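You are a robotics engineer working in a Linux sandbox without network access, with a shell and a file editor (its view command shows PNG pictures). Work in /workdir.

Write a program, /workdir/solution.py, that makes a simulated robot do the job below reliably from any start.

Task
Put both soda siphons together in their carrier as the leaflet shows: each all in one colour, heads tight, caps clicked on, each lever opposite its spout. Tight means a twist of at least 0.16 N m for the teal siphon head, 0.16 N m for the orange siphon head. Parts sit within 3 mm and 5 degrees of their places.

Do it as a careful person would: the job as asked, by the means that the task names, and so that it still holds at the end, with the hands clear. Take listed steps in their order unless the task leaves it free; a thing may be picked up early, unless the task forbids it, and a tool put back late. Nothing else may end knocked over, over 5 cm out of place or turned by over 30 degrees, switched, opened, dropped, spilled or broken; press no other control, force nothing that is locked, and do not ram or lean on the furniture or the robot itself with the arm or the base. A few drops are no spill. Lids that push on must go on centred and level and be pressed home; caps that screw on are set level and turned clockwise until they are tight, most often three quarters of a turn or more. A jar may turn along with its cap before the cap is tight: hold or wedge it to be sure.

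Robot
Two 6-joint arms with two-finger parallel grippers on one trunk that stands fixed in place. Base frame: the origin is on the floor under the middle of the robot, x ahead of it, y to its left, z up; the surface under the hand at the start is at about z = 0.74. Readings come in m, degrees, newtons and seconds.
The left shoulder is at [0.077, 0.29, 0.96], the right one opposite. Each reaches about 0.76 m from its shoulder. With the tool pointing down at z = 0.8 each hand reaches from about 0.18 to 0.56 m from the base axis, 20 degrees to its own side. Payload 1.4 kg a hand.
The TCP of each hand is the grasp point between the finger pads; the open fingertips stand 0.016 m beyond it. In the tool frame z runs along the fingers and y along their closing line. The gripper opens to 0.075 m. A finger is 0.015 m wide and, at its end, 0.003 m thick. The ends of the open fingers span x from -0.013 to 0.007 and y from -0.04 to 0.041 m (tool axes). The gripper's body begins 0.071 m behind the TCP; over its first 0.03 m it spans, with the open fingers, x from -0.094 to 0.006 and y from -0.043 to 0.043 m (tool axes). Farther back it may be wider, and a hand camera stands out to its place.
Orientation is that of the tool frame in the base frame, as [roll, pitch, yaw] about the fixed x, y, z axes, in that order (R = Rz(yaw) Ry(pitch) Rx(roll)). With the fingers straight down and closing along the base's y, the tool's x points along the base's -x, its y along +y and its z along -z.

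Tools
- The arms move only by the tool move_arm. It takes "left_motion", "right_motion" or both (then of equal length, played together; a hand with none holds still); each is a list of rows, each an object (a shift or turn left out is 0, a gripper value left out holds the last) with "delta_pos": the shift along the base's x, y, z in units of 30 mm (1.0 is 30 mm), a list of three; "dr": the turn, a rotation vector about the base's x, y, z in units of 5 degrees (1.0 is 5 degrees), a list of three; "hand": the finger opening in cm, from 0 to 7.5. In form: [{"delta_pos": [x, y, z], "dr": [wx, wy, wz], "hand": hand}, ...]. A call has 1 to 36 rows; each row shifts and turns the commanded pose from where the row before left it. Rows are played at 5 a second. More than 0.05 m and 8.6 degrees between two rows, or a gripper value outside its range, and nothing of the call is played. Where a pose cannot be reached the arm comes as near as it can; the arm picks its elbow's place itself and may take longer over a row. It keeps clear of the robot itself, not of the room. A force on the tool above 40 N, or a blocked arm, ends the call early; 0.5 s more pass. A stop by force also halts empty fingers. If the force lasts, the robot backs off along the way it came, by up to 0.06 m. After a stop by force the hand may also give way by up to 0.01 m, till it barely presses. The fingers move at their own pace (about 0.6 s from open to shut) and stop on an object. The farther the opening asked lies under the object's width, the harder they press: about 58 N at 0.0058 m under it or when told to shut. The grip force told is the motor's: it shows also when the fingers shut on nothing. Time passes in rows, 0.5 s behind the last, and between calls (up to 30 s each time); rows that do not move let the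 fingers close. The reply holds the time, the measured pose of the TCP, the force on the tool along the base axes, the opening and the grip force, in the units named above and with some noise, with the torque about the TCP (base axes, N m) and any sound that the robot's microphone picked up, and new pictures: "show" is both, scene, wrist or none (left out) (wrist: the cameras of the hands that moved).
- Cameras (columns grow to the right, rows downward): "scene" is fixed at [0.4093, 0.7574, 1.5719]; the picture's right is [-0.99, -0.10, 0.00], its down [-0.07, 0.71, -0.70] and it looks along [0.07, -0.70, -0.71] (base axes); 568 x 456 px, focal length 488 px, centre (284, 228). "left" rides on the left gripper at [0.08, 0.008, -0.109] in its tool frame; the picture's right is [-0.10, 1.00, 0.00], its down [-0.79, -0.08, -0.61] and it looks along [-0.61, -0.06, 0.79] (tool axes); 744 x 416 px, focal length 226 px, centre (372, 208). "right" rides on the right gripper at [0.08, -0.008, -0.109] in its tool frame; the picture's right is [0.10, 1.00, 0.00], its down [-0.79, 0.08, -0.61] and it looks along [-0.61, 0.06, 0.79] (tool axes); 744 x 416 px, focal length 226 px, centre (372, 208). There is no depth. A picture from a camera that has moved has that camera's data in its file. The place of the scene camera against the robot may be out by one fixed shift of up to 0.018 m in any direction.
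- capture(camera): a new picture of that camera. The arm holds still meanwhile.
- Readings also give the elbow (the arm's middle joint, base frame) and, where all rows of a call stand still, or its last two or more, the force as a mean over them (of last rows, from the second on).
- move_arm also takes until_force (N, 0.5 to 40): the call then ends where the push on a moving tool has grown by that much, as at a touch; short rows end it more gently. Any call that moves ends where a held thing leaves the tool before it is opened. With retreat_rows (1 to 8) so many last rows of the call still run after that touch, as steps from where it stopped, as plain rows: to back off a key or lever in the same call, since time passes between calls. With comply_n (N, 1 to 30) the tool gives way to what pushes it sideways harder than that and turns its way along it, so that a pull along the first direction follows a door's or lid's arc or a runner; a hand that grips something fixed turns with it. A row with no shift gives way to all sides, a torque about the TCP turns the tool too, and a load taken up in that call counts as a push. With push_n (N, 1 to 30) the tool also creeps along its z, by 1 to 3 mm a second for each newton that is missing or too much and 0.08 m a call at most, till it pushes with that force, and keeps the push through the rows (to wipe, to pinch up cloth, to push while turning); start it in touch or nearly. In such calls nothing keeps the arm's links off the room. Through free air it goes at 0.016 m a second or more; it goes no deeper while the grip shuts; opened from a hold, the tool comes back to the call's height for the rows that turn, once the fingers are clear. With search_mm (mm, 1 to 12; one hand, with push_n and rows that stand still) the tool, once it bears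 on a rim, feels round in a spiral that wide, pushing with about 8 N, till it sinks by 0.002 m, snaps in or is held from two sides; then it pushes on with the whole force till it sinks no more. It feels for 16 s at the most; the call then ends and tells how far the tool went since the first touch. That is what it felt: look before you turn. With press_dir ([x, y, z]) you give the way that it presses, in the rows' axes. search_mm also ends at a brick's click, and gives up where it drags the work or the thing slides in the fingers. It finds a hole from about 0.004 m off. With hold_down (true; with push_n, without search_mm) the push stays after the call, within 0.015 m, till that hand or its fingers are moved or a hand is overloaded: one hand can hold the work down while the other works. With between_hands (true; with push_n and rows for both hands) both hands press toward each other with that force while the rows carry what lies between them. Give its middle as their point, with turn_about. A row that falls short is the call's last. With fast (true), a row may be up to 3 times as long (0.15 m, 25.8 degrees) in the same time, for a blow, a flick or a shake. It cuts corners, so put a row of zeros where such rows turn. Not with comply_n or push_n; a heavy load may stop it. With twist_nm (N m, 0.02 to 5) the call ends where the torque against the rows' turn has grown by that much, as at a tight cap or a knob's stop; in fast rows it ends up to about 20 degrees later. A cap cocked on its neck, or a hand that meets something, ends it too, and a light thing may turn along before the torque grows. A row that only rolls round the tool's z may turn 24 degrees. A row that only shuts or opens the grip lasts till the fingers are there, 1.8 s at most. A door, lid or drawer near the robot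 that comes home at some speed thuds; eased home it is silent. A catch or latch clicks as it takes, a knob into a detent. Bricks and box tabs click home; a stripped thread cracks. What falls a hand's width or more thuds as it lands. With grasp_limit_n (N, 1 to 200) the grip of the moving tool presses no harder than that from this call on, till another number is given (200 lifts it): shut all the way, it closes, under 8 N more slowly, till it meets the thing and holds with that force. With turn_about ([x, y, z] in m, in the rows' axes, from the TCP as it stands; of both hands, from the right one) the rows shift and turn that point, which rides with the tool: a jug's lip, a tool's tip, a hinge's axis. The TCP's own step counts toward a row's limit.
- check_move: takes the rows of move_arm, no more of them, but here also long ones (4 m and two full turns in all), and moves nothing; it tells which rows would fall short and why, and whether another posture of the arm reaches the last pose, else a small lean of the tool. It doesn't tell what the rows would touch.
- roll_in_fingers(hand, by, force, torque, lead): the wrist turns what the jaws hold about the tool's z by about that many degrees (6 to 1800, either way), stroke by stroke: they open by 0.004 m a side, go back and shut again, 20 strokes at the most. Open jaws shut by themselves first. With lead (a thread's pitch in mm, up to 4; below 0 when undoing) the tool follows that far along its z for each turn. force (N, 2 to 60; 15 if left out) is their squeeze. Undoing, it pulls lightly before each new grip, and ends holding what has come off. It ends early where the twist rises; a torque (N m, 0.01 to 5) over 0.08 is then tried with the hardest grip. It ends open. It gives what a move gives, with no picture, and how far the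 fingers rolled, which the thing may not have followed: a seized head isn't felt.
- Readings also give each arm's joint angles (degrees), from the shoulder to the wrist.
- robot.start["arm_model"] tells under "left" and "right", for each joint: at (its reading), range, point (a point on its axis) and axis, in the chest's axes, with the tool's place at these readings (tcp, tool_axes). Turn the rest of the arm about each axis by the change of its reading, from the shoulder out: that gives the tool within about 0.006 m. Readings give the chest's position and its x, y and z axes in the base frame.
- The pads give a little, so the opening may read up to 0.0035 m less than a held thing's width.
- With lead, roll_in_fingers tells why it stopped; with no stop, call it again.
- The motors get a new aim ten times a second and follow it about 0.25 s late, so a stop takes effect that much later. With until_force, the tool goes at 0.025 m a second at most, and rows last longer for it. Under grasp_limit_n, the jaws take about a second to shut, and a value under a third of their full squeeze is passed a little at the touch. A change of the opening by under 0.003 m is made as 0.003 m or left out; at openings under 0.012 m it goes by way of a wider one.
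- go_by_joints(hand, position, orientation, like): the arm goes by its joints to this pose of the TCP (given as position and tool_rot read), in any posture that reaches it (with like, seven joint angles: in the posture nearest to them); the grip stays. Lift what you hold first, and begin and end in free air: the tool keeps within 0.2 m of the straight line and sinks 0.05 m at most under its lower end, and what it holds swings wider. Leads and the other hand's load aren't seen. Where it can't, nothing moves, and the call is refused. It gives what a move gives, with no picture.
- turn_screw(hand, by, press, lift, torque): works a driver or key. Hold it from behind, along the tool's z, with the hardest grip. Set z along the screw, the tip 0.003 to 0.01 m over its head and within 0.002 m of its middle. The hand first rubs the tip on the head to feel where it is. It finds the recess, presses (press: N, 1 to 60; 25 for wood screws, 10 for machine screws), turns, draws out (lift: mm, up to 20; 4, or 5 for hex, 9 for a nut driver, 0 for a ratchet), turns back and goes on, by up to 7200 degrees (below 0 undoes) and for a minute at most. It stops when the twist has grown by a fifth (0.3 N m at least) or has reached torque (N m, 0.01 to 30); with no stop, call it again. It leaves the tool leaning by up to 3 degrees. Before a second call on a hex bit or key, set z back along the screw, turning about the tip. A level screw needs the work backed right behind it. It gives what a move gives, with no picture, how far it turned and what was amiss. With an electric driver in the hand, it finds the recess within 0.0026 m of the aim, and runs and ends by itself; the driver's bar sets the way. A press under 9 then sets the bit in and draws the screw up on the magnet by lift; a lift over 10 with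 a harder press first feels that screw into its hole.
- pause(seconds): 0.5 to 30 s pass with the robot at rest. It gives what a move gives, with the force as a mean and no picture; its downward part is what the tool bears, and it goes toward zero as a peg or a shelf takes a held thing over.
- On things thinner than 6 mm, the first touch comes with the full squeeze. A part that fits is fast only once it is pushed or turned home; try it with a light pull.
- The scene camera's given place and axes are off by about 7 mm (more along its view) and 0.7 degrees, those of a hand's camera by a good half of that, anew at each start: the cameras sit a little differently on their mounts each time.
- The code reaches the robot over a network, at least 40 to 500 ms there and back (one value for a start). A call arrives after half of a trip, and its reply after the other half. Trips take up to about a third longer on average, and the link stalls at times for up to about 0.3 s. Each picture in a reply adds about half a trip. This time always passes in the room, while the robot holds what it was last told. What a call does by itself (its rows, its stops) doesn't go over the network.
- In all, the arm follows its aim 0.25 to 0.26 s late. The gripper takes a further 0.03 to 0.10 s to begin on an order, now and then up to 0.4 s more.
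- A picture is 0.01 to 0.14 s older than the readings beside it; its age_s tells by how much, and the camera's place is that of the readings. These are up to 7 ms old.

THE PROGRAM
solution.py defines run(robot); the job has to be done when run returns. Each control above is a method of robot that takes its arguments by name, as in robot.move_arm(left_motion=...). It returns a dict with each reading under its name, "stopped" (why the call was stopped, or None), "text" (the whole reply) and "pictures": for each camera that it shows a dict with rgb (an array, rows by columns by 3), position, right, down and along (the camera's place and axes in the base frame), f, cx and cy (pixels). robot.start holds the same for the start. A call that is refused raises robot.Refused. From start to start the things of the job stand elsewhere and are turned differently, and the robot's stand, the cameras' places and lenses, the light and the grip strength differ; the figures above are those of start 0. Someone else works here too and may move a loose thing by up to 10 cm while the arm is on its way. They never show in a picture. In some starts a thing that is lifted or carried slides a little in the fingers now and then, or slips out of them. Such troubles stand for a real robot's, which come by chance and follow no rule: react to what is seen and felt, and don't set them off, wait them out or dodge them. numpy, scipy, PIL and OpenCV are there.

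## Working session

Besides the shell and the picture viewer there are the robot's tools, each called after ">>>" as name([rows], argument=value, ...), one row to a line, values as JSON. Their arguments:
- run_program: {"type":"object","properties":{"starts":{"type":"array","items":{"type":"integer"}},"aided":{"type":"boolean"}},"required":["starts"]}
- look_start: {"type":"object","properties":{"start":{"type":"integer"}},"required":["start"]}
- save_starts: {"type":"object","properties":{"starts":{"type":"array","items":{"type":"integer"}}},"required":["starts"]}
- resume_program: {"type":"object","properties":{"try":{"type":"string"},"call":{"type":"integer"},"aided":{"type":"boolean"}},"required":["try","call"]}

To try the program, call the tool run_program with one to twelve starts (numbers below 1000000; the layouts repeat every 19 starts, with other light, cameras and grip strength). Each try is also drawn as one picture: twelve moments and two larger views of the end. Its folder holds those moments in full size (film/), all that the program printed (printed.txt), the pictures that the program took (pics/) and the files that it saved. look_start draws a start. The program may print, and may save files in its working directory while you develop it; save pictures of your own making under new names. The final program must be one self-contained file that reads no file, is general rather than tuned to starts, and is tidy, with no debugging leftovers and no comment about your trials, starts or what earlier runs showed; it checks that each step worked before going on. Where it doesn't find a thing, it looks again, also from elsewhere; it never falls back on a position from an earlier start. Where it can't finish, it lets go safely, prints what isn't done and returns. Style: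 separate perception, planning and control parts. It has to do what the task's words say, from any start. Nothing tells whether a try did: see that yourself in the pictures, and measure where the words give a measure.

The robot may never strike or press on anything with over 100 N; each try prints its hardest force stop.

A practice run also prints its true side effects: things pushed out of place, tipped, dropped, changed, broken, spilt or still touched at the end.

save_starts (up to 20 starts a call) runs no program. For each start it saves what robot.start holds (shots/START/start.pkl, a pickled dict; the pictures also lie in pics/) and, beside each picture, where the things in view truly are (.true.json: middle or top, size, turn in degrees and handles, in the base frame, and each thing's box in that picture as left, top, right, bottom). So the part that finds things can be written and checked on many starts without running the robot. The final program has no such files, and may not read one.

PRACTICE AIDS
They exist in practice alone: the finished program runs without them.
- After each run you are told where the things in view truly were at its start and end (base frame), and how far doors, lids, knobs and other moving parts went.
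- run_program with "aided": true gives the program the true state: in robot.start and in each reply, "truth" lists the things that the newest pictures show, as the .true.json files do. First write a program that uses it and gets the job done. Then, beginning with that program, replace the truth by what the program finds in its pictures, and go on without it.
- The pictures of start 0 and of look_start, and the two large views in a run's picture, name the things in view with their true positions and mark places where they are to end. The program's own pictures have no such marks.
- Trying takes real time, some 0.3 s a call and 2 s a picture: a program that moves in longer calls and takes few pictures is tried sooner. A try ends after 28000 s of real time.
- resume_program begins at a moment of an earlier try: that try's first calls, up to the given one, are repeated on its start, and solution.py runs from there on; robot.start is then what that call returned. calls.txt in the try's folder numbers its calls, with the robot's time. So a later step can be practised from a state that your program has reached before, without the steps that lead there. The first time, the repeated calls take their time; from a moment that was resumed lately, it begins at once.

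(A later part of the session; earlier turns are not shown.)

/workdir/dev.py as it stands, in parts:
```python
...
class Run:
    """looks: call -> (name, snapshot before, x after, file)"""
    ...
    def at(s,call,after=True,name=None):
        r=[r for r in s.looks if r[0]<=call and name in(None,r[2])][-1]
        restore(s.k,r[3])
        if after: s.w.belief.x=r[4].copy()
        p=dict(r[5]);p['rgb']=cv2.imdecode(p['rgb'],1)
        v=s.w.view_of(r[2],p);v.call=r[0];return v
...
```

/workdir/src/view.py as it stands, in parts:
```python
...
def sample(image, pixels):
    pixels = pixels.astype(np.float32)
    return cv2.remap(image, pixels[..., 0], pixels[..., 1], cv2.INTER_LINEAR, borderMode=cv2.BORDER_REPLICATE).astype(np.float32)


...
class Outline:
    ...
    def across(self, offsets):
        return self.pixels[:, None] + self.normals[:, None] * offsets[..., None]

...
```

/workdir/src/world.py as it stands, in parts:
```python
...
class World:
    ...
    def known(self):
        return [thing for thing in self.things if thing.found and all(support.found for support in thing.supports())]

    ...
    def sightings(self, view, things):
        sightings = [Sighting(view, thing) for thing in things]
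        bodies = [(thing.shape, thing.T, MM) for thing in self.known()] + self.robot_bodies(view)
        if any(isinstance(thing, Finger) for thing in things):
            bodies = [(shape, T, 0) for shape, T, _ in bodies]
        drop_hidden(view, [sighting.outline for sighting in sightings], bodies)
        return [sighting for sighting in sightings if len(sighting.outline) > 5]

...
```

```bash
cd /workdir && ls runs | tail -12 && cat l.py && cat src/debug.py && python3 l.py 033_start68 190 250 200
```

```text
031_start54
031_start56
032_start22
032_start27
032_start32
032_start46
032_start60
032_start71
033_start109
033_start66
033_start68
033_start72
"""l.py run first last [width] [regex]: log lines, compact"""
import sys,glob,re
f=sorted(glob.glob(f'/workdir/runs/{sys.argv[1]}*'))[0]+'/log.txt';W=int(sys.argv[4]) if len(sys.argv)>4 else 150
for l in open(f):
    m=re.match(r'\s*(\d+)\s+([\d.]+) +(.*)',l)
    if m and int(sys.argv[2])<=int(m[1])<=int(sys.argv[3]) and (len(sys.argv)<6 or re.search(sys.argv[5],m[3])):
        t=re.sub(r'\s+',' ',m[3]).replace('[ ','[').replace('-0.0','0').replace('0.0 ','0 ')
        t=re.sub(r'^run (\w)\w+ (\d+) rows miss \[.*?\]',r'run \1 \2',t);t=re.sub(r'^look (\w)\w+ cam',r'look \1',t)
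        print(m[1],t[:W])
# ---- development only
import pickle, time, traceback, sys, os, json
np.set_printoptions(precision=2, suppress=True, linewidth=200)
DEV = json.load(open('/workdir/dev.json'))
class Log:
    f = open('log.txt', 'w', buffering=1); data = open('log.pkl', 'wb'); calls = 0; clock = 0; depth = 0; worker = None; looks = 0; t0 = time.time()
def note(*a): print(f'{Log.calls:4d} {Log.clock:6.1f} ' + '  ' * Log.depth + ' '.join(str(x) for x in a), file=Log.f)
def record(*a): pickle.dump((Log.calls, *a), Log.data); Log.data.flush()
def mmdeg(v): return np.array2string(np.asarray(v) / six(MM, DEG), precision=1, floatmode='fixed')
def snapshot(k):
    w = k.world; frames = [w.cameras['scene'], *w.things, *w.hands.values()]
    return dict(x=w.belief.x.copy(), P=w.belief.P.copy(), balances=w.balances, edge=w.table_edge,
                things=[dict(local=t.local, parent=None if t.parent is None else frames.index(t.parent), found=t.found, missed=t.missed, upset=t.upset, firm=t.firm, play=t.play) for t in w.things],
                steps=[(st.tries, {n: v for n, v in st.action.args[0].__dict__.items() if not isinstance(v, (Thing, Joint))}, w.things.index(getattr(st.action.args[0], 'part', w.carrier))) for st in getattr(k, 'all_steps', [])],
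                cams={n: c.local for n, c in w.cameras.items()},
                hands={s: dict(reading=h.reading, causes=h.causes, gap=h.gap, last_way=h.last_way) for s, h in w.hands.items()},
                arms={h.side: {n: np.copy(v) if isinstance(v, np.ndarray) else v for n, v in a.__dict__.items() if n not in ('robot', 'world', 'hand')} for h, a in k.arms.items()})
def restore(k, s):
    w = k.world; frames = [w.cameras['scene'], *w.things, *w.hands.values()]
    w.belief.x, w.belief.P, w.balances = s['x'].copy(), s['P'].copy(), s['balances']
    w.table_edge = s.get('edge', -0.7)
    for t, d in zip(w.things, s['things']):
        t.__dict__.update(d); t.parent = None if d['parent'] is None else frames[d['parent']]
    for n, c in w.cameras.items(): c.local = s['cams'][n]
    for st, (tries, d, i) in zip(k.steps() if s.get('steps') else [], s.get('steps', [])):
        st.tries = tries; st.action.args[0].__dict__.update(d)
        if hasattr(st.action.args[0], 'part'): st.action.args[0].part = w.things[i]
    for n, h in w.hands.items():
        h.__dict__.update(s['hands'][n]); k.arms[h].__dict__.update({a: b for a, b in s['arms'][n].items() if a != 'burden' and not (a in ('leads', 'kicks') and abs(b).max() < 0.2)})
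def records(run):
    f = open(f'/workdir/runs/{run}/log.pkl', 'rb')
    while True:
        try: yield pickle.load(f)
        except Exception: return
class Spy:
    def __init__(s, robot): s.robot, s.start, s.Refused, s.truth = robot, robot.start, robot.Refused, None
    def __getattr__(s, name):
        def call(**k):
            if time.time() - Log.t0 > float(DEV.get('cap', 7000)) or time.process_time() > 900: note('TIMECAP'); raise SystemExit
            out = getattr(s.robot, name)(**k)
            Log.calls += 1; Log.clock = out.get('clock', Log.clock); s.truth = out.get('truth', s.truth)
            extra = [l for l in out['text'].split('\n') if l and not l.startswith(('left_', 'right_', 'chest', 'clock', 'left joints', 'right joints', 'stops so far'))]
            extra = [l for l in extra if not l.startswith('truth')]
            if extra and name != 'capture': note('  TEXT', extra)
            record('call', name, k, {n: v for n, v in out.items() if n != 'pictures'})
            return out
        return call
def traced(cls, name, say=lambda *a, **k: '', after=None):
    f = getattr(cls, name)
    def g(*a, **k):
        s = say(*a, **k)
        if s is not None: note(name, s)
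        Log.depth += s is not None
        try: r = f(*a, **k)
        except Setback as e:
            if not hasattr(e, 'told'): e.told = 1; note('SETBACK', e)
            raise
        finally: Log.depth -= s is not None
        if after: after(r, *a, **k)
        return r
    setattr(cls, name, g)
def legsay(k, part, leg): return f'{part.name} {leg.hand.side} lean {math.degrees(math.acos(-leg.grasp[2, 2])):.0f} at {leg.place[:3, 3]} q {np.round(leg.hand.readings_for(leg.tool) / DEG)}'
_view_of = World.view_of
def view_of(w, name, picture):
    v = _view_of(w, name, picture); v.picture = picture; return v
World.view_of = view_of
_track = World.track
def track(w, view):
    before = snapshot(Log.worker); c0 = view.camera.T; T0 = {t: inverse(c0) @ t.T for t in w.known()}
    r = _track(w, view)
    record('look', view.name, before, w.belief.x.copy(), {**view.picture, 'rgb': cv2.imencode('.png', view.picture['rgb'])[1]})
    c1 = view.camera.T
    jump = lambda t: norm(carry(T0[t], t.shape.middle) - carry(inverse(c1), t.middle)) / MM
    note('look', view.name, 'cam', '%.1fmm %.2fdeg' % (norm(c1[:3, 3] - c0[:3, 3]) / MM, norm(rotation_vector(c1 @ inverse(c0))) / DEG),
         ' '.join(f'{t.colour[0]}{t.kind}:{s.length:.0f}/{10 * min(s.coloured, .94):.0f}{10 * min(s.edged, .94):.0f}' + (f'^{jump(t):.1f}' if jump(t) > 1 else '') for t, s in r.items() if s.length > 25),
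         *[f'MISSED:{t.name}' for t in w.known() if t.missed])
    return r
World.track = track
_run, _pulse = Arm.run, Arm.pulse
def run_(a, path, *x, **k):
    q0 = a.hand.reading; leads = a.leads.copy(); _run(a, path, *x, **k)
    record('run', a.hand.side, q0, path, a.hand.reading, leads, a.burden[2])
    note('run', a.hand.side, len(path), 'rows miss', np.round((a.hand.reading - path[-1]) / DEG, 1), mmdeg(mismatch(forward(path[-1]), forward(a.hand.reading))))
def pulse_(a, turns):
    q0 = a.hand.reading; kicks = a.kicks.copy(); _pulse(a, turns)
    record('pulse', a.hand.side, q0, turns, a.hand.reading, kicks, a.leads.copy(), a.burden[2])
    if DEV.get('pulses'): note('pulse', turns / DEG, '->', (a.hand.reading - q0) / DEG)
Arm.run, Arm.pulse = run_, pulse_
_trim = Arm.trim
def trim_(a, tool, tolerance, point=None, axes=np.eye(3), **k):
    n = Log.calls; held = np.zeros(3) if point is None else carry(inverse(a.hand.T), point)
    e = lambda: mmdeg(a.error(tool, carry(a.hand.T, held), tolerance, axes)[0] * tolerance)
    e0 = e(); r = _trim(a, tool, tolerance, point, axes, **k); note('trim', Log.calls - n, 'calls', e0, '->', e(), r); return r
Arm.trim = trim_
traced(Arm, 'fingers', lambda *a, **k: None, lambda r, a, *x, **k: note('fingers', x, f'{a.hand.gap / MM:.1f}'))
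traced(Handler, 'take', legsay); traced(Handler, 'set_down', legsay); traced(Handler, 'recover'); traced(Handler, 'draw_in'); traced(Handler, 'put_aside'); traced(Handler, 'take_anyhow', lambda k, p: p.name)
traced(Scout, 'shows_in', lambda k, p, s, *a: f'{p.name} in {s.name}', lambda r, *a: note('shows', r))
traced(Scout, 'search', lambda k, t: t.name); traced(Scout, 'park', lambda k, h: h.side); traced(Scout, 'survey', after=lambda r, k: compare(k))
traced(Scout, 'watch', lambda k, h, *a, **kw: h.side, lambda r, k, h, p, **kw: note('watching', r, 'from', (h.camera.T[:3, 3] - p.mean(0)) / MM))
traced(Finder, 'candidates', lambda *a: None, lambda r, f, t, *a: note('find', t.name, [f'{a:.2f}/{math.degrees(angle_between(T[:3, 2], UP)):.0f}' for T, a, v in r], r[0][0][:3, 3] if r else None))
traced(Finder, 'streaks', lambda *a: None, lambda r, f, t, *a: note('streaks', f'{r[0][1]:.2f}', carry(r[0][0], t.shape.middle)))
traced(Finder, 'trial', lambda *a: None, lambda r, f, t, T, v: note('trial', f'{r:.2f}', T[:3, 2]))
traced(Fitter, 'look_at_joint', lambda *a: None, lambda r, k, h, j, *a: note('OFFSET', mmdeg(j.offset()), '+-', mmdeg(j.part.doubt(j.base, j.part.T[:3, 3]))))
traced(Fitter, 'line_up', lambda k, h, j, *a: f'{h.side} q {np.round(h.reading / DEG)}')
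traced(Fitter, 'enter', lambda *a: '', lambda r, k, h, j, *a: note('entered', mmdeg(j.offset())))
traced(Fitter, 'push_home', lambda *a: '', lambda r, k, h, j, *a: note('home', mmdeg(j.offset())))
traced(Fitter, 'confirm', lambda *a: '', lambda r, k, j, *a: note('confirmed', r, mmdeg(j.offset()), [(t['centre'], t['tilt'], t['yaw'], t['foot_top_z'][0]) for t in k.robot.truth or [] if t['name'].endswith(j.part.kind) and norm(np.array(t['centre'][:2]) - j.part.T[:2, 3]) < 0.045]))
traced(Assembler, 'stroke', lambda *a, **kw: None, lambda r, k, t, s, angle, push, **kw: note('STROKE', f'{angle / DEG:.0f} push {push} Mz {r:.2f} turned {t.turned / DEG:.0f} height {t.height() / MM:.1f} spin {heading(t.head.T[:2, 0]) / DEG:.0f}', yaws(k, t.head.colour)))
traced(Assembler, 'sweep_for', lambda *a: None, lambda s, *a: note('sweep', s.hand.side, s.first / DEG, s.last / DEG))
_check_spin = Scout.check_spin
def check_spin(k, t, n, **kw):
    T = t.T; r = _check_spin(k, t, n, **kw); d = heading((inverse(T) @ t.T)[:2, 0]) / DEG
    note('RESPUN', t.name, round(d, 1), 'now', round((heading(t.T[:2, 0]) / DEG + 270) % 360 - 180, 1), r, yaws(k, t.colour))
    return r
Scout.check_spin = check_spin
def yaws(k, colour): return [(t['name'].split()[-1], t['yaw'], t['foot_top_z'][0]) for t in k.robot.truth or [] if t['name'].startswith(colour)]
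def compare(k): note('FOUND', f'edge {k.world.table_edge:.3f} vs {k.world.carrier.T[1, 3] - 0.64:.3f}', *[f'{t.colour[0]}{t.kind}' + (np.array2string(t.middle[:2], precision=3) if t.found else '??') for t in k.world.things])
_steps = Assembler.steps
def steps_(k):
    if not hasattr(k, 'all_steps'): k.all_steps = _steps(k)
    return k.all_steps
Assembler.steps = steps_
_attempt = Assembler.attempt
def attempt_(k, action, recovering):
    f = getattr(action, 'func', action); a = getattr(action, 'args', ()); what = a and (getattr(a[0], 'part', None) or a[0].head)
    name = f.__name__ + (' ' + what.name if what else '')
    if f.__name__ == 'g': name = 'survey'
    if name in ('survey', 'clear_the_way') and DEV.get('resume'): return True
    record('step', name, snapshot(k)); note('STEP', name)
    if DEV.get('stop') and DEV['stop'].replace('_', ' ') in name: raise SystemExit
    def action(action=action):
        try: action()
        except ValueError: note('VALUEERROR', traceback.format_exc()); raise
    Log.depth = 1; r = _attempt(k, action, recovering); Log.depth = 0; Log.last = name
    Log.setbacks = getattr(Log, 'setbacks', 0) + (not r)
    if Log.setbacks >= int(DEV.get('setbacks', 99)): raise SystemExit
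    return r
Assembler.attempt = attempt_
START = os.getcwd().split('start')[-1]
def wanted(option, kind): return f'{START}:{kind}' in DEV.get(option, '').split(',')
_take = Handler.take
def take_(k, part, leg):
    _take(k, part, leg)
    if part.parent not in k.arms: return
    if wanted('spin', part.kind) and not hasattr(Log, 'spun'):
        Log.spun = True; note('SPINNING'); part.put(part.T @ turn('z', 14 * DEG), part.parent)
    if wanted('drop', part.kind) and not hasattr(Log, 'dropped' + part.kind):
        setattr(Log, 'dropped' + part.kind, 1); arm, hand = k.arms[leg.hand], leg.hand; gap = arm.grip_gap; note('DROPPING', part.name)
        if part.kind == 'tube': arm.glide(shift(-0.02, 0.09 * np.sign(hand.T[1, 3] - k.world.carrier.T[1, 3])) @ hand.T)
        else: arm.glide(shift(z=0.03) @ hand.T)
        arm.fingers(hand.gap + 0.01); arm.fingers(0, 20); arm.grip_gap = gap; arm.check_grip()
Handler.take = take_
_init = Scout.__init__
def init_(k, robot):
    Log.worker = k; _init(k, robot)
Scout.__init__ = init_
def resumed(robot):
    """The assembler as it was at that call of that run."""
    name, call = DEV['resume'].split(':'); call = int(call); start = snap = None
    for r in records(name):
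        if r[1] == 'start': start = r[2]
        if r[0] <= call and r[1] in ('look', 'step', 'mark'): snap = r[3] if r[1] == 'look' else r[-1]; at = r[0]
    now, robot.start = robot.start, start; record('start', start)
    k = Assembler(robot); restore(k, snap); Log.calls, Log.clock = call, now['clock']; robot.truth = now.get('truth')
    note('RESUMED', name, call, 'snapshot of', at, [np.round((h.joints_in(now) - h.reading) / DEG, 1) for h in k.arms])
    return k
def mark(k, label=''): note('MARK', label); record('mark', label, snapshot(k))
def truth(k, *names):
    for t in k.robot.truth or []:
        if any(n in t['name'] for n in names): note('TRUTH', t['name'], t['centre'], 'yaw', t['yaw'], 'tilt', t['tilt'], t['foot_top_z'], {n: v for n, v in t.items() if n not in ('name', 'centre', 'yaw', 'tilt', 'foot_top_z', 'size')})
_main = run
def run(robot):
    t0 = time.time(); robot = Spy(robot); note('BEGIN', time.strftime('%X'), os.getcwd(), 'layout', int(START) % 19 if START.isdigit() else START)
    try:
        if DEV.get('resume'): k = resumed(robot)
        else: record('start', robot.start); k = None
        if DEV.get('script'): exec(open('/workdir/' + DEV['script']).read(), globals()); script(k or Assembler(robot))
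        elif k: k.work()
        else: _main(robot)
    except SystemExit: pass
    except Exception:
        s = traceback.format_exc(); note(s); print(s[-200:])
    note('END', time.strftime('%X'))
    print(f'{getattr(Log, "last", 0)}: {Log.calls} calls, {Log.clock:.0f} s, real {time.time() - t0:.0f} s, cpu {time.process_time():.0f} s, {__import__("resource").getrusage(0).ru_maxrss // 1024} MB')
190 look r 0.0mm 0.00deg wtube:407/96
190 watch left
191 run l 18 [0.6 0.6 -1.3 0 0 0.2]
191 watching True from [-114.28 200.68 59.08]
191 line_up right q [35. 27. 55. 51. -5. -2.]
192 run r 2 [-0.3 -0.6 -5.0 -0.5 0.6 0.0]
193 look r 0.2mm 0.02deg wtube:401/99
194 look l 0.5mm 0.08deg wcarrier:111/99 tbottle:181/99 obottle:106/99 bstand:230/99 wtube:297/99^2.4 wtube:150/98 thead:69/98 ohead:106/99 rseal:66/99 rseal:42/98 bpin:82/99
194 OFFSET [-5.1 3.3 136.2 1.4 1.5 0] +- [0.3 0.3 0.3 0.2 0.2 0.2]
195 trim 1 calls [4.6 4.0 5.7 1.1 -1.7 0.0] -> [0.4 0.2 -0.7 0.3 -0.7 0.0] True
196 run r 3 [0.3 -0.2 -4.6 -0.2 0.5 0]
196 enter 
197 trim 1 calls [-1.2 0.7 -1.7 -0.2 -0.5 0.0] -> [-0.1 0.4 -0.2 0 -0.3 0] True
198 look r 0.0mm 0.00deg wtube:407/98
199 look l 0.2mm 0.02deg wcarrier:115/99 tbottle:181/99 obottle:106/99 bstand:230/99 wtube:299/99 wtube:150/99 thead:69/98 ohead:106/98 rseal:54/99 rseal:42/97 bpin:81/98
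199 OFFSET [0.4 -0.8 133.7 0.1 0 0.0] +- [0.3 0.5 0.2 0.2 0.2 0.2]
203 trim 4 calls [0.6 0.1 0.3 0.1 -0.1 0.0] -> [0.1 -0.1 0.2 0.3 -0.3 -0.2] True
204 look r 0.0mm 0.00deg wtube:401/96
205 look l 0.2mm 0.01deg wcarrier:115/99 tbottle:178/99 obottle:109/99 bstand:230/98 wtube:301/99 wtube:150/99 thead:64/98 ohead:106/97 rseal:54/99 rseal:42/98 bpin:81/99
205 OFFSET [0.3 0 133.5 0.4 -0.1 0.0] +- [0.3 0.5 0.2 0.2 0.2 0.2]
208 look r 0.3mm 0.04deg wtube:405/86 rseal:38/99
209 look l 0.1mm 0.01deg wcarrier:112/97 tbottle:181/99 obottle:106/98 bstand:230/98 wtube:279/99 wtube:150/98 thead:64/98 ohead:106/98 rseal:52/99 rseal:42/98 bpin:81/99
209 OFFSET [-0.3 0.7 123.6 1.3 0.7 0] +- [0.3 0.3 0.2 0.2 0.2 0.2]
209 entered [-0.3 0.7 123.6 1.3 0.7 0]
209 push_home 
210 run r 18 [-0.5 0.6 0.7 0 0.2 0.1]
211 look r 1.0mm 0.22deg wcarrier:98/99^1.1 tbottle:307/99^1.1 obottle:173/98^1.0 rseal:31/99^1.1 rseal:171/99 bpin:126/99^1.5 MISSED:white tube
211 SETBACK the white tube isn't where it was
211 STEP fit white tube
211 recover 
213 run r 14 [0.4 1.3 -0.6 0 0.1 0.1]
215 park left
216 run l 18 [0.8 0 0.7 -0.2 -0.1 -0.1]
217 look r 0.0mm 0.00deg wtube:412/96^4.1
217 watch left
218 run l 22 [-1.9 2.1 -6.7 0.4 0.9 0.2]
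218 watching True from [-116.34 202.71 55. ]
218 line_up right q [35. 25. 57. 49. -5. -2.]
219 run r 2 [-0.2 1.0 -5.0 -0.3 0.7 0]
220 look r 0.0mm 0.00deg wtube:409/98^1.6
221 look l 0.3mm 0.10deg wcarrier:113/99 tbottle:186/99 obottle:127/99 bstand:227/99 wtube:345/99^2.5 wtube:117/99 thead:60/99 ohead:84/99 rseal:45/98 bpin:54/99
221 OFFSET [1.0 -0.4 136.8 0 -0.1 0.0] +- [0.5 0.7 0.3 0.2 0.2 0.2]
222 trim 1 calls [-0.6 -0.8 5.2 -0.1 0 0.0] -> [-1.2 -0.6 0.3 -0.3 0.5 0.0] True
223 run r 3 [-1.3 -1.0 1.8 0 0 0.0]
223 enter 
225 trim 2 calls [-1.9 1.4 4.2 0 0 0.0] -> [-0.1 0.1 -1.1 0 -0.4 -0.2] True
226 look r 0.0mm 0.00deg wtube:406/97
227 look l 0.3mm 0.03deg wcarrier:112/99 tbottle:183/98 obottle:124/99 bstand:227/98 wtube:347/99 wtube:117/99 thead:58/98 ohead:82/98 rseal:48/98 bpin:54/99
227 OFFSET [-0.2 0 132.6 0.5 0.3 0] +- [0.4 0.7 0.3 0.2 0.2 0.2]
232 look r 0.0mm 0.00deg wtube:407/97
233 look l 0.2mm 0.03deg wcarrier:110/98 tbottle:183/97 obottle:128/98 bstand:227/97 wtube:340/99 wtube:117/99 thead:58/99 ohead:82/98 rseal:50/97 bpin:54/99
233 OFFSET [-0.9 0.3 125.3 0.9 1.0 0] +- [0.4 0.7 0.3 0.2 0.2 0.2]
233 entered [-0.9 0.3 125.3 0.9 1.0 0]
233 push_home 
234 run r 18 [15.7 7.5 10.5 2.2 -3.6 -0.2]
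235 run r 6 [14.2 6.6 12.1 2.2 -3.6 -0.2]
236 look r 1.3mm 0.14deg rseal:39/99^1.7 MISSED:teal bottle MISSED:white tube
236 SETBACK the white tube isn't where it was
236 STEP fit white tube
236 recover 
238 run r 14 [-0.4 0.9 -4.1 -0.4 0.6 0.1]
238 search teal bottle
238 shows_in teal bottle in wood carrier
238 watch left
238 watching False from [-115.47 202.71 70.64]
239 look s 1.1mm 0.06deg wcarrier:223/98 bstand:153/99 wtube:38/96 thead:86/99 tcap:36/99 MISSED:white tube
239 watch left
239 watching False from [-115.48 202.58 70.69]
240 look s 0.6mm 0.03deg wcarrier:223/98 bstand:153/99 wtube:38/96 thead:84/99 tcap:36/99 MISSED:white tube
240 shows False
241 look s 0.5mm 0.02deg wcarrier:246/98 bstand:153/99 wtube:38/96 thead:84/99 tcap:36/99 MISSED:white tube
242 look l 0.1mm 0.04deg wcarrier:144/77^4.4 obottle:132/77^5.2 bstand:232/98^3.3 wtube:117/99^3.3 thead:58/98^6.3 ohead:82/97 bpin:54/99 MISSED:white tube
243 look r 0.0mm 0.00deg MISSED:white tube
243 find teal bottle ['0.09/0'] [0.5 -0.1 0.74]
243 watch left
244 run l 12 [-0.3 0.1 0 -0.1 -0.1 0]
244 watching True from [-74.76 226.1 200.09]
245 look l 1.5mm 0.19deg wcarrier:368/86^3.4 obottle:119/99^3.5 bstand:300/99^2.6 wtube:162/97^2.6 thead:94/97^4.0 ohead:117/96^2.1 rseal:45/99^3.7 bpin:88/99^1.8 MISSED:white tube
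245 find teal bottle [] None
245 watch left
246 run l 16 [-0.2 1.2 -1.0 -0.1 0.3 0.0]
246 watching True from [-192.62 141.75 201.25]
247 look l 1.4mm 0.15deg wcarrier:601/94^1.3 obottle:157/98^1.4 bstand:44/99^1.3 ocap:54/99^1.4 rseal:72/99^1.6 bpin:84/97^1.3 MISSED:white tube
247 find teal bottle ['0.10/0'] [0.51 07 0.74]
247 watch left
248 run l 11 [0.4 -0.4 -1.4 0.1 0.3 -0.2]
248 watching True from [-278.8 124.5 257.53]
249 look l 0.7mm 0.13deg wcarrier:479/95^1.2 obottle:84/99^1.3 bstand:288/99^1.7 wtube:140/98^1.7 thead:107/98^2.5 ohead:74/96^2.1 tcap:52/99 ocap:45/99^1.7 rseal:40/98^1.3 bpin:82/99^2.1 bpin:75/98 MISSE
249 find teal bottle ['0.14/0'] [0.51 07 0.74]
249 watch left
250 run l 16 [0.9 -0.4 -0.7 -0.3 0 -0.2]
250 watching True from [-152.05 264.5 255.6 ]
```

```bash
cd /workdir && cat v.py dev.py t16.py && python3 v.py 033_start68 2 1 211
```

```text
"""v.py run scale cols call[b] ...   whole pictures;  v.py run z:thing[:i]:radius_mm[:dz] cols call..  zoom"""
exec(open('/workdir/dev.py').read())
r=Run(sys.argv[1]);ims=[]
for c in sys.argv[4:]:
    v=r.at(int(c.rstrip('bn')),'b' not in c);m='n' not in c
    if sys.argv[2][0]=='z':
        _,name,i,rad,dz,size=(sys.argv[2].split(':')+['0','400'][len(sys.argv[2].split(':'))-4:])
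        t=r.thing(name.replace('_',' '),int(i));ims.append(zoom(r.w,v,carry(t.T,t.shape.middle*[0,0,1]+[0,0,float(dz)*MM]),float(rad)*MM,int(size),f'{v.call} {v.name}',m))
    else: ims.append(show(r.w,v,float(sys.argv[2]),None,f'{v.call} {v.name}',m))
grid(ims,int(sys.argv[3]))
import pickle,sys,json,os,time,glob
for _n in 'geometry shapes parts view world find plan control job'.split():
    exec(compile(open(f'/workdir/src/{_n}.py').read(),f'/workdir/src/{_n}.py','exec'))
_s=open('/workdir/src/debug.py').read()
exec(_s[_s.index('def mmdeg'):_s.index('class Spy')])
from PIL import Image,ImageDraw
np.set_printoptions(precision=2,suppress=True,linewidth=170)
def draw(view,items,sc=2,crop=None,rot=True,block=(),label=None,count=400):
    im=Image.fromarray(np.clip(view.rgb,0,255).astype(np.uint8))
    l,t,r,b=[int(v) for v in (crop if crop is not None else (0,0,*view.size))]
    im=im.crop((l,t,r,b)).resize((int((r-l)*sc),int((b-t)*sc)),Image.BICUBIC);d=ImageDraw.Draw(im)
    os_=[Outline(view,s,T,count=count) for s,T in items]
    if os_: drop_hidden(view,os_,[(s,T,0) for s,T in list(items)+list(block)])
    for o in os_:
        for u,rim in zip(o.pixels,o.rim):
            x,y=(u+0.5-[l,t])*sc
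            d.rectangle((x-.5,y-.5,x+.5,y+.5),fill=(0,255,0) if rim else (0,120,255))
    im=im.rotate(180) if rot else im
    if label is not None: ImageDraw.Draw(im).text((3,3),str(label),fill=(255,255,0))
    return im
def grid(ims,cols,fn='/workdir/v/a.png'):
    w=max(i.width for i in ims);h=max(i.height for i in ims)
    M=Image.new('RGB',(w*cols,h*((len(ims)+cols-1)//cols)))
    for k,i in enumerate(ims): M.paste(i,(k%cols*w,k//cols*h))
    M.save(fn)
def around(view,X,r):
    u,z=view.project(np.array(X));k=r*view.f/z
    return (u[0]-k,u[1]-k,u[0]+k,u[1]+k),k
def loadpic(png):
    j=json.load(open(png[:-4]+'.json'));j['rgb']=np.array(Image.open(png).convert('RGB'));return j
def truth_poses(tr):
    out=[]
    for t in tr:
        n=t['name'].split();kind=n[-1];col=n[0] if n[0] in('teal','orange') else None
        c=np.array(t['centre']);yaw=t['yaw']*DEG
        if kind=='leaflet': T=pose([c[0],c[1],TABLE])@turn('z',yaw+math.pi/2)@shift(x=-0.0965)
        elif kind=='carrier': T=pose([c[0],c[1],TABLE])@turn('z',yaw+math.pi/2)
        elif kind=='cap': T=pose([c[0],c[1],TABLE])@turn('z',yaw-math.pi/2)@shift(x=0.015)
        elif kind=='head': T=pose(c)@turn('z',yaw-math.pi/2)@turn('y',math.pi/2)@turn('z',70*DEG)@shift(-0.0155,0,-0.028)
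        else: T=pose([c[0],c[1],t['foot_top_z'][0]])@turn('z',yaw)
        out.append((kind,col,T))
    return out
def seed(w,tr,sig=1.0):
    for kind,col,T in truth_poses(tr):
        t=next(t for t in w.things if t.kind==kind and not t.found and col in(None,t.colour))
        if kind=='carrier': w.table_edge=T[1,3]-0.64
        t.reset(T,Thing.SLIDES*sig*(6 if kind in('head','cap') else 1),Thing.SLIDES)
def show(w,v,sc=1,crop=None,label=None,marks=True):
    v.T=v.camera.T
    return draw(v,[(t.shape,t.T) for t in w.known()] if marks else [],sc,crop,v.name!='scene',[(s,T) for s,T,m in w.robot_bodies(v)],label)
def zoom(w,v,X,r,size=400,label=None,marks=True):
    v.T=v.camera.T;c,k=around(v,X,r);c=[int(x) for x in c];c[2]=c[0]+int(2*k);c[3]=c[1]+int(2*k)
    return show(w,v,size/int(2*k),c,label,marks)
class Stub:
    Refused=ValueError
    def __init__(s,start): s.start=start
class Run:
    """looks: call -> (name, snapshot before, x after, file)"""
    def __init__(s,run):
        run=sorted(glob.glob(f'/workdir/runs/{run}*'))[0].split('/')[-1]
        s.name=run;s.R=list(records(run));s.k=Assembler(Stub(s.R[0][2]));s.w=s.k.world
        s.looks=[r for r in s.R if r[1]=='look']
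        s.calls={r[0]:r for r in s.R if r[1]=='call'}
    def at(s,call,after=True,name=None):
        r=[r for r in s.looks if r[0]<=call and name in(None,r[2])][-1]
        restore(s.k,r[3])
        if after: s.w.belief.x=r[4].copy()
        p=dict(r[5]);p['rgb']=cv2.imdecode(p['rgb'],1)
        v=s.w.view_of(r[2],p);v.call=r[0];return v
    def thing(s,name,i=0): return [t for t in s.w.things if name in t.name][i]
exec(open('/workdir/dev.py').read())
SEAT={'seal':(.148,.035),'tube':(.033,.155),'head':(.145,.05),'pin':(.181,.045),'cap':(.1913,.05)}
def load(k):
    st=pickle.load(open(f'shots/{k}/start.pkl','rb'));TR={}
    for n in('scene','left','right'):
        for t in json.load(open(f'shots/{k}/pics/000_{n}.true.json'))['things']: TR[t['name'],tuple(t['centre'])]=t
    w=World(st);seed(w,TR.values())
    w.table_edge=(w.carrier.T[1,3] if w.carrier.found else -0.13)-0.64
    if not w.leaflet.found:
        V=[w.view_of(n,st['pictures'][n]) for n in w.cameras]
        for v in V: w.remember(v)
        w.leaflet.reset(Finder(w,V).leaflet_pose(),np.zeros(6),Thing.SLIDES)
    return w
def upto(k,kind,idx):
    w=load(k)
    for group in (w.bottles,w.seals,w.tubes,w.heads,w.pins,w.caps):
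        if group[0].kind in('seal','tube','pin'): group.sort(key=lambda t:-t.T[1,3])
        for i,part in enumerate(group):
            B=w.carrier.T@shift(0,POCKET_Y*(1-2*i),POCKET_FLOOR);h,rise=SEAT.get(part.kind,(0,.063));G=B@shift(z=h)@turn('z',math.pi)
            if (part.kind,i)==(kind,idx): return w,part,(G[None] if part.kind=='cap' else G@turn('z',SPINS)),rise
            part.reset(G,np.zeros(6),Thing.SLIDES)
def why(T,station,n=6):
    w=T.world;E=np.nonzero(T.station==station)[0];print('  station',station,len(E),'edges');res=[]
    for e in E[np.argsort(T.cost[E])][:150]:
        leg=T.leg(e);R=leg.hand.readings_for(shift(z=np.linspace(0.004,leg.rise,4))@leg.tool)
        c={t.name:clearance(leg.hand,R,leg.width+OPENING,[(t.shape,t.T,0.01 if t is w.leaflet else 0)]).min() for t in w.known() if t is not T.part}
        c['room']=clearance(leg.hand,R,leg.width+OPENING,[]).min()-1e-6;c['self']=clearance(leg.hand,R,leg.width+OPENING,[(T.part.shape,leg.place,-0.003)]).min()
        m=min(c,key=c.get);res.append((c[m],m,leg))
    for c,m,leg in sorted(res,key=lambda r:-r[0])[:n]: print(f'    {c/MM:.1f} {m}',leg.hand.side,f'lean {math.degrees(math.acos(-leg.grasp[2,2])):.0f} tilt {angle_between(leg.tool[:3,2],-UP)/DEG:.0f} bearing {heading(leg.tool[:2,2])/DEG:.0f}',np.round(leg.hand.readings_for(leg.tool)/DEG))
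if __name__=='__main__':
  for k,kind,i,s in ((3,'cap',1,1),(10,'cap',0,1),(3,'head',1,0),(13,'head',1,0),(14,'cap',1,0),(5,'cap',0,0),(8,'head',1,0),(18,'pin',0,0)):
    w,part,goals,rise=upto(k,kind,i)
    print(k,part.name,np.round(part.middle,3),'axis',part.T[:3,2],'x',part.T[:3,0],'carrier',w.carrier.T[:2,3],'leaflet',w.leaflet.T[:2,3],heading(w.leaflet.T[:2,0])/DEG)
    why(Transfer(w,part,goals,(0.045,rise)),s,4)
```

View /workdir/v/a.png

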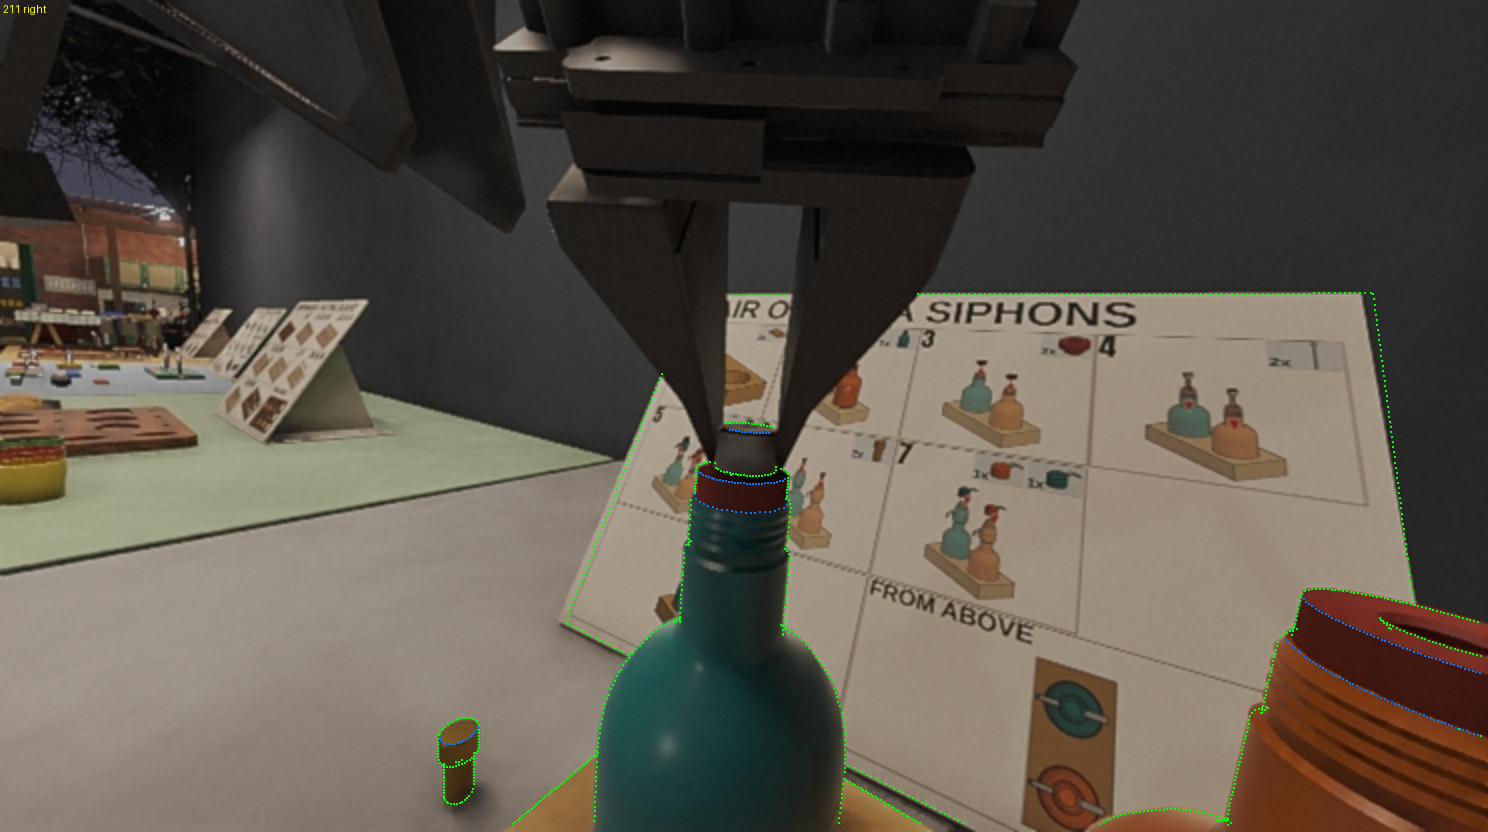

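```bash
cd /workdir && cat > t86.py <<'E'
exec(open('/workdir/dev.py').read())
import sys
for run in sys.argv[1:]:
    r=Run(run);lo=[]
    for rec in r.looks:
        v=r.at(rec[0]);v.T=v.camera.T
        tubes=[t for t in r.w.tubes if t in r.w.known() and t.parent is not None and t.parent is not r.w.stand]
        if not tubes: continue
        for s in r.w.sightings(v,tubes):
            o=s.outline
            if o.rim.sum()*o.spacing<20: continue
            val=cv2.GaussianBlur(v.rgb.astype(np.float32),(0,0),0.7).max(2)
            ins=np.max([sample(val,o.across(np.array([-d])))[:,0] for d in (1.5,2.5,4)],0)[o.rim]
            lo.append((round(float(np.median(ins))),rec[0],v.name[0],int(o.rim.sum()*o.spacing)))
    lo.sort();print(r.name,len(lo),lo[:6])
E
python3 t86.py 033_start68 033_start72 033_start109 031_start54 031_start56 030 029 028 2>&1 | tail -12; ls runs | cut -c1-3 | uniq -c | tail -12
```

```text
033_start68 100 [(52, 258, 'l', 222), (53, 262, 'l', 192), (54, 211, 'r', 59), (56, 242, 'l', 339), (57, 558, 'r', 57), (58, 245, 'l', 170)]
033_start72 61 [(79, 268, 'r', 26), (83, 311, 'r', 68), (93, 259, 'r', 360), (97, 289, 'r', 390), (97, 299, 'r', 378), (101, 248, 'r', 414)]
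033_start109 65 [(100, 210, 'r', 27), (128, 207, 'r', 406), (128, 240, 'r', 390), (129, 204, 'r', 379), (129, 341, 'r', 290), (131, 229, 'r', 383)]
031_start54 0 []
031_start56 0 []
030_start19 0 []
029_start38 69 [(88, 369, 'r', 34), (105, 327, 'r', 384), (108, 294, 'l', 388), (109, 366, 'r', 384), (113, 356, 'r', 384), (114, 317, 'r', 40)]
Traceback (most recent call last):
  File "/workdir/t86.py", line 4, in <module>
    r=Run(run);lo=[]
  File "<string>", line 60, in __init__
IndexError: list index out of range
      1 021
      1 022
      1 023
      1 024
      3 025
     12 026
     12 027
     12 029
      2 030
      7 031
      6 032
      4 033
```

```bash
cd /workdir && python3 l.py 033_start109 0 2000 170 'STEP|SETBACK|take|set_down|put_aside|TEXT|search|fingers|draw_in' | head -150
```

```text
0 STEP survey
26 STEP clear_the_way
26 STEP fit teal bottle
26 take teal bottle right lean 52 at [0.39 0.27 0.74] q [60. 56. 60. 10. 1. -4.]
36 fingers (0, 40) 30.0
61 fingers (0.046,) 45.9
64 STEP fit orange bottle
64 take orange bottle left lean 83 at [0.71 0.22 0.74] q [-6. 55. 91. -48. -8. 1.]
76 fingers (0, 40) 29.4
107 fingers (0.045399999999999996,) 45.5
110 STEP fit red seal
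110 take red seal right lean 45 at [0.36 0.09 0.74] q [51. 38. 119. -24. 6. 1.]
121 fingers (0, 1.5) 25.1
141 fingers (0.0411,) 41.3
144 STEP fit red seal
144 take red seal right lean 45 at [0.52 0.05 0.74] q [39. 52. 91. -9. -6. -11.]
155 fingers (0, 1.5) 25.4
175 fingers (0.0414,) 41.3
178 STEP fit white tube
178 take white tube right lean 60 at [0.52 -0.3 0.75] q [-0. 12. 133. -24. -2. -5.]
187 fingers (0, 20) 16.5
211 fingers (0.0325,) 32.3
214 STEP fit white tube
214 take white tube right lean 52 at [0.54 -0.36 0.75] q [-10. 16. 122. -11. 6. 1.]
223 fingers (0, 20) 16.5
252 fingers (0.0325,) 32.3
255 STEP fit teal head
255 take teal head right lean 38 at [0.46 -0.6 0.76] q [-41. 36. 135. -47. 8. 21.]
264 fingers (0, 40) 33.0
266 set_down teal head right lean 39 at [0.3 0. 0.74] q [32. 56. 82. 61. 34. -60.]
287 fingers (0.047,) 47.2
289 take teal head right lean 45 at [0.3 0. 0.74] q [47. 18. 145. -26. 16. 10.]
309 fingers (0, 40) 31.7
331 fingers (0.0474,) 47.5
334 STEP tighten teal head
343 fingers (0, 40) 33.0
346 fingers (0.047,) 46.9
352 fingers (0, 40) 33.7
355 fingers (0.047,) 46.5
361 fingers (0, 40) 34.0
364 fingers (0.047,) 46.9
371 fingers (0, 40) 33.7
374 fingers (0.047,) 46.9
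380 fingers (0, 40) 33.7
383 fingers (0.047,) 47.5
389 fingers (0, 40) 32.7
392 fingers (0.047,) 46.9
397 fingers (0, 40) 31.4
400 fingers (0.047,) 47.2
406 fingers (0, 40) 32.3
409 fingers (0.047,) 47.2
414 fingers (0, 40) 33.0
417 fingers (0.047,) 46.9
422 fingers (0, 40) 33.7
425 fingers (0.047,) 47.5
431 fingers (0, 40) 34.0
434 fingers (0.047,) 46.9
439 fingers (0, 40) 33.7
442 fingers (0.047,) 46.9
448 fingers (0, 40) 33.7
451 fingers (0.047,) 46.9
456 fingers (0, 40) 33.3
459 fingers (0.047,) 47.2
464 fingers (0, 40) 32.3
467 fingers (0.047,) 47.5
467 STEP face_front teal head
480 fingers (0, 40) 31.4
483 fingers (0.047,) 47.5
487 STEP fit orange head
487 take orange head right lean 52 at [0.35 -0.32 0.76] q [37. 33. 142. 16. -38. 90.]
498 fingers (0, 40) 32.7
522 fingers (0.0477,) 47.5
525 STEP tighten orange head
535 fingers (0, 40) 31.4
538 fingers (0.047,) 47.5
544 fingers (0, 40) 31.4
547 fingers (0.047,) 47.5
553 fingers (0, 40) 31.4
556 fingers (0.047,) 47.2
561 fingers (0, 40) 31.4
564 fingers (0.047,) 47.5
570 fingers (0, 40) 31.4
573 fingers (0.047,) 47.2
580 fingers (0, 40) 31.4
583 fingers (0.047,) 47.5
588 fingers (0, 40) 31.4
591 fingers (0.047,) 47.2
597 fingers (0, 40) 31.4
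600 fingers (0.047,) 47.5
605 fingers (0, 40) 31.4
608 fingers (0.047,) 47.5
613 fingers (0, 40) 31.4
616 fingers (0.047,) 47.5
622 fingers (0, 40) 31.4
625 fingers (0.047,) 47.2
630 fingers (0, 40) 31.4
633 fingers (0.047,) 47.2
638 fingers (0, 40) 31.4
641 fingers (0.047,) 47.5
647 fingers (0, 40) 31.4
650 fingers (0.047,) 47.5
655 fingers (0, 40) 31.4
658 fingers (0.047,) 47.5
664 fingers (0, 40) 31.4
667 fingers (0.047,) 47.5
667 STEP face_front orange head
679 fingers (0, 40) 31.4
682 fingers (0.047,) 47.2
687 fingers (0, 40) 31.4
690 fingers (0.047,) 47.2
696 fingers (0, 40) 31.4
699 fingers (0.047,) 47.5
713 fingers (0, 40) 31.4
718 fingers (0.047,) 47.2
731 fingers (0, 40) 33.0
734 fingers (0.047,) 46.9
738 STEP fit brass pin
738 take brass pin right lean 45 at [0.45 05 0.74] q [33. 32. 126. -25. -1. -7.]
750 fingers (0, 25) 14.5
783 fingers (0.0305,) 30.4
786 STEP fit brass pin
786 take brass pin right lean 38 at [0.4 -0.37 0.74] q [-12. 16. 147. -23. -2. -7.]
796 fingers (0, 25) 14.9
828 fingers (0.0309,) 30.7
831 STEP fit teal cap
834 take teal cap right lean 45 at [0.48 -0.2 0.74] q [23. 36. 120. -5. -37. -54.]
843 fingers (0, 25) 33.0
869 fingers (0, 50) 32.7
870 TEXT ['heard: snap']
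873 fingers (0.0487,) 48.5
876 STEP fit orange cap
882 take_anyhow orange cap
882 take orange cap right lean 58 at [0.76 -0.52 0.74] q [-18. 83. 35. 3. 5. 25.]
903 TEXT ['stopped in row 1 (right hand): the held thing left the tool; the commanded pose is now the measured one']
905 SETBACK stopped in row 1 (right hand): the held thing left the tool; the commanded pose is now the measured one
905 STEP fit orange cap
907 fingers (np.float64(0.045377390700128334),) 45.9
915 take_anyhow orange cap
915 take orange cap right lean 66 at [0.78 -0.53 0.74] q [-16. 83. 44. -14. 6. 49.]
929 fingers (0, 7) 0.3
930 fingers (0, 20) 0.3
930 SETBACK the fingers missed the orange cap
930 STEP fit orange cap
932 fingers (np.float64(0.03268123099207887),) 32.3
940 take_anyhow orange cap
940 take orange cap right lean 66 at [0.78 -0.53 0.74] q [-20. 87. 36. -9. -12. -60.]
967 take_anyhow orange cap
967 take orange cap right lean 66 at [0.79 -0.54 0.74] q [-18. 88. 33. -9. 8. 51.]
993 fingers (0, 7) 0.0
994 fingers (0, 20) 0.0
```

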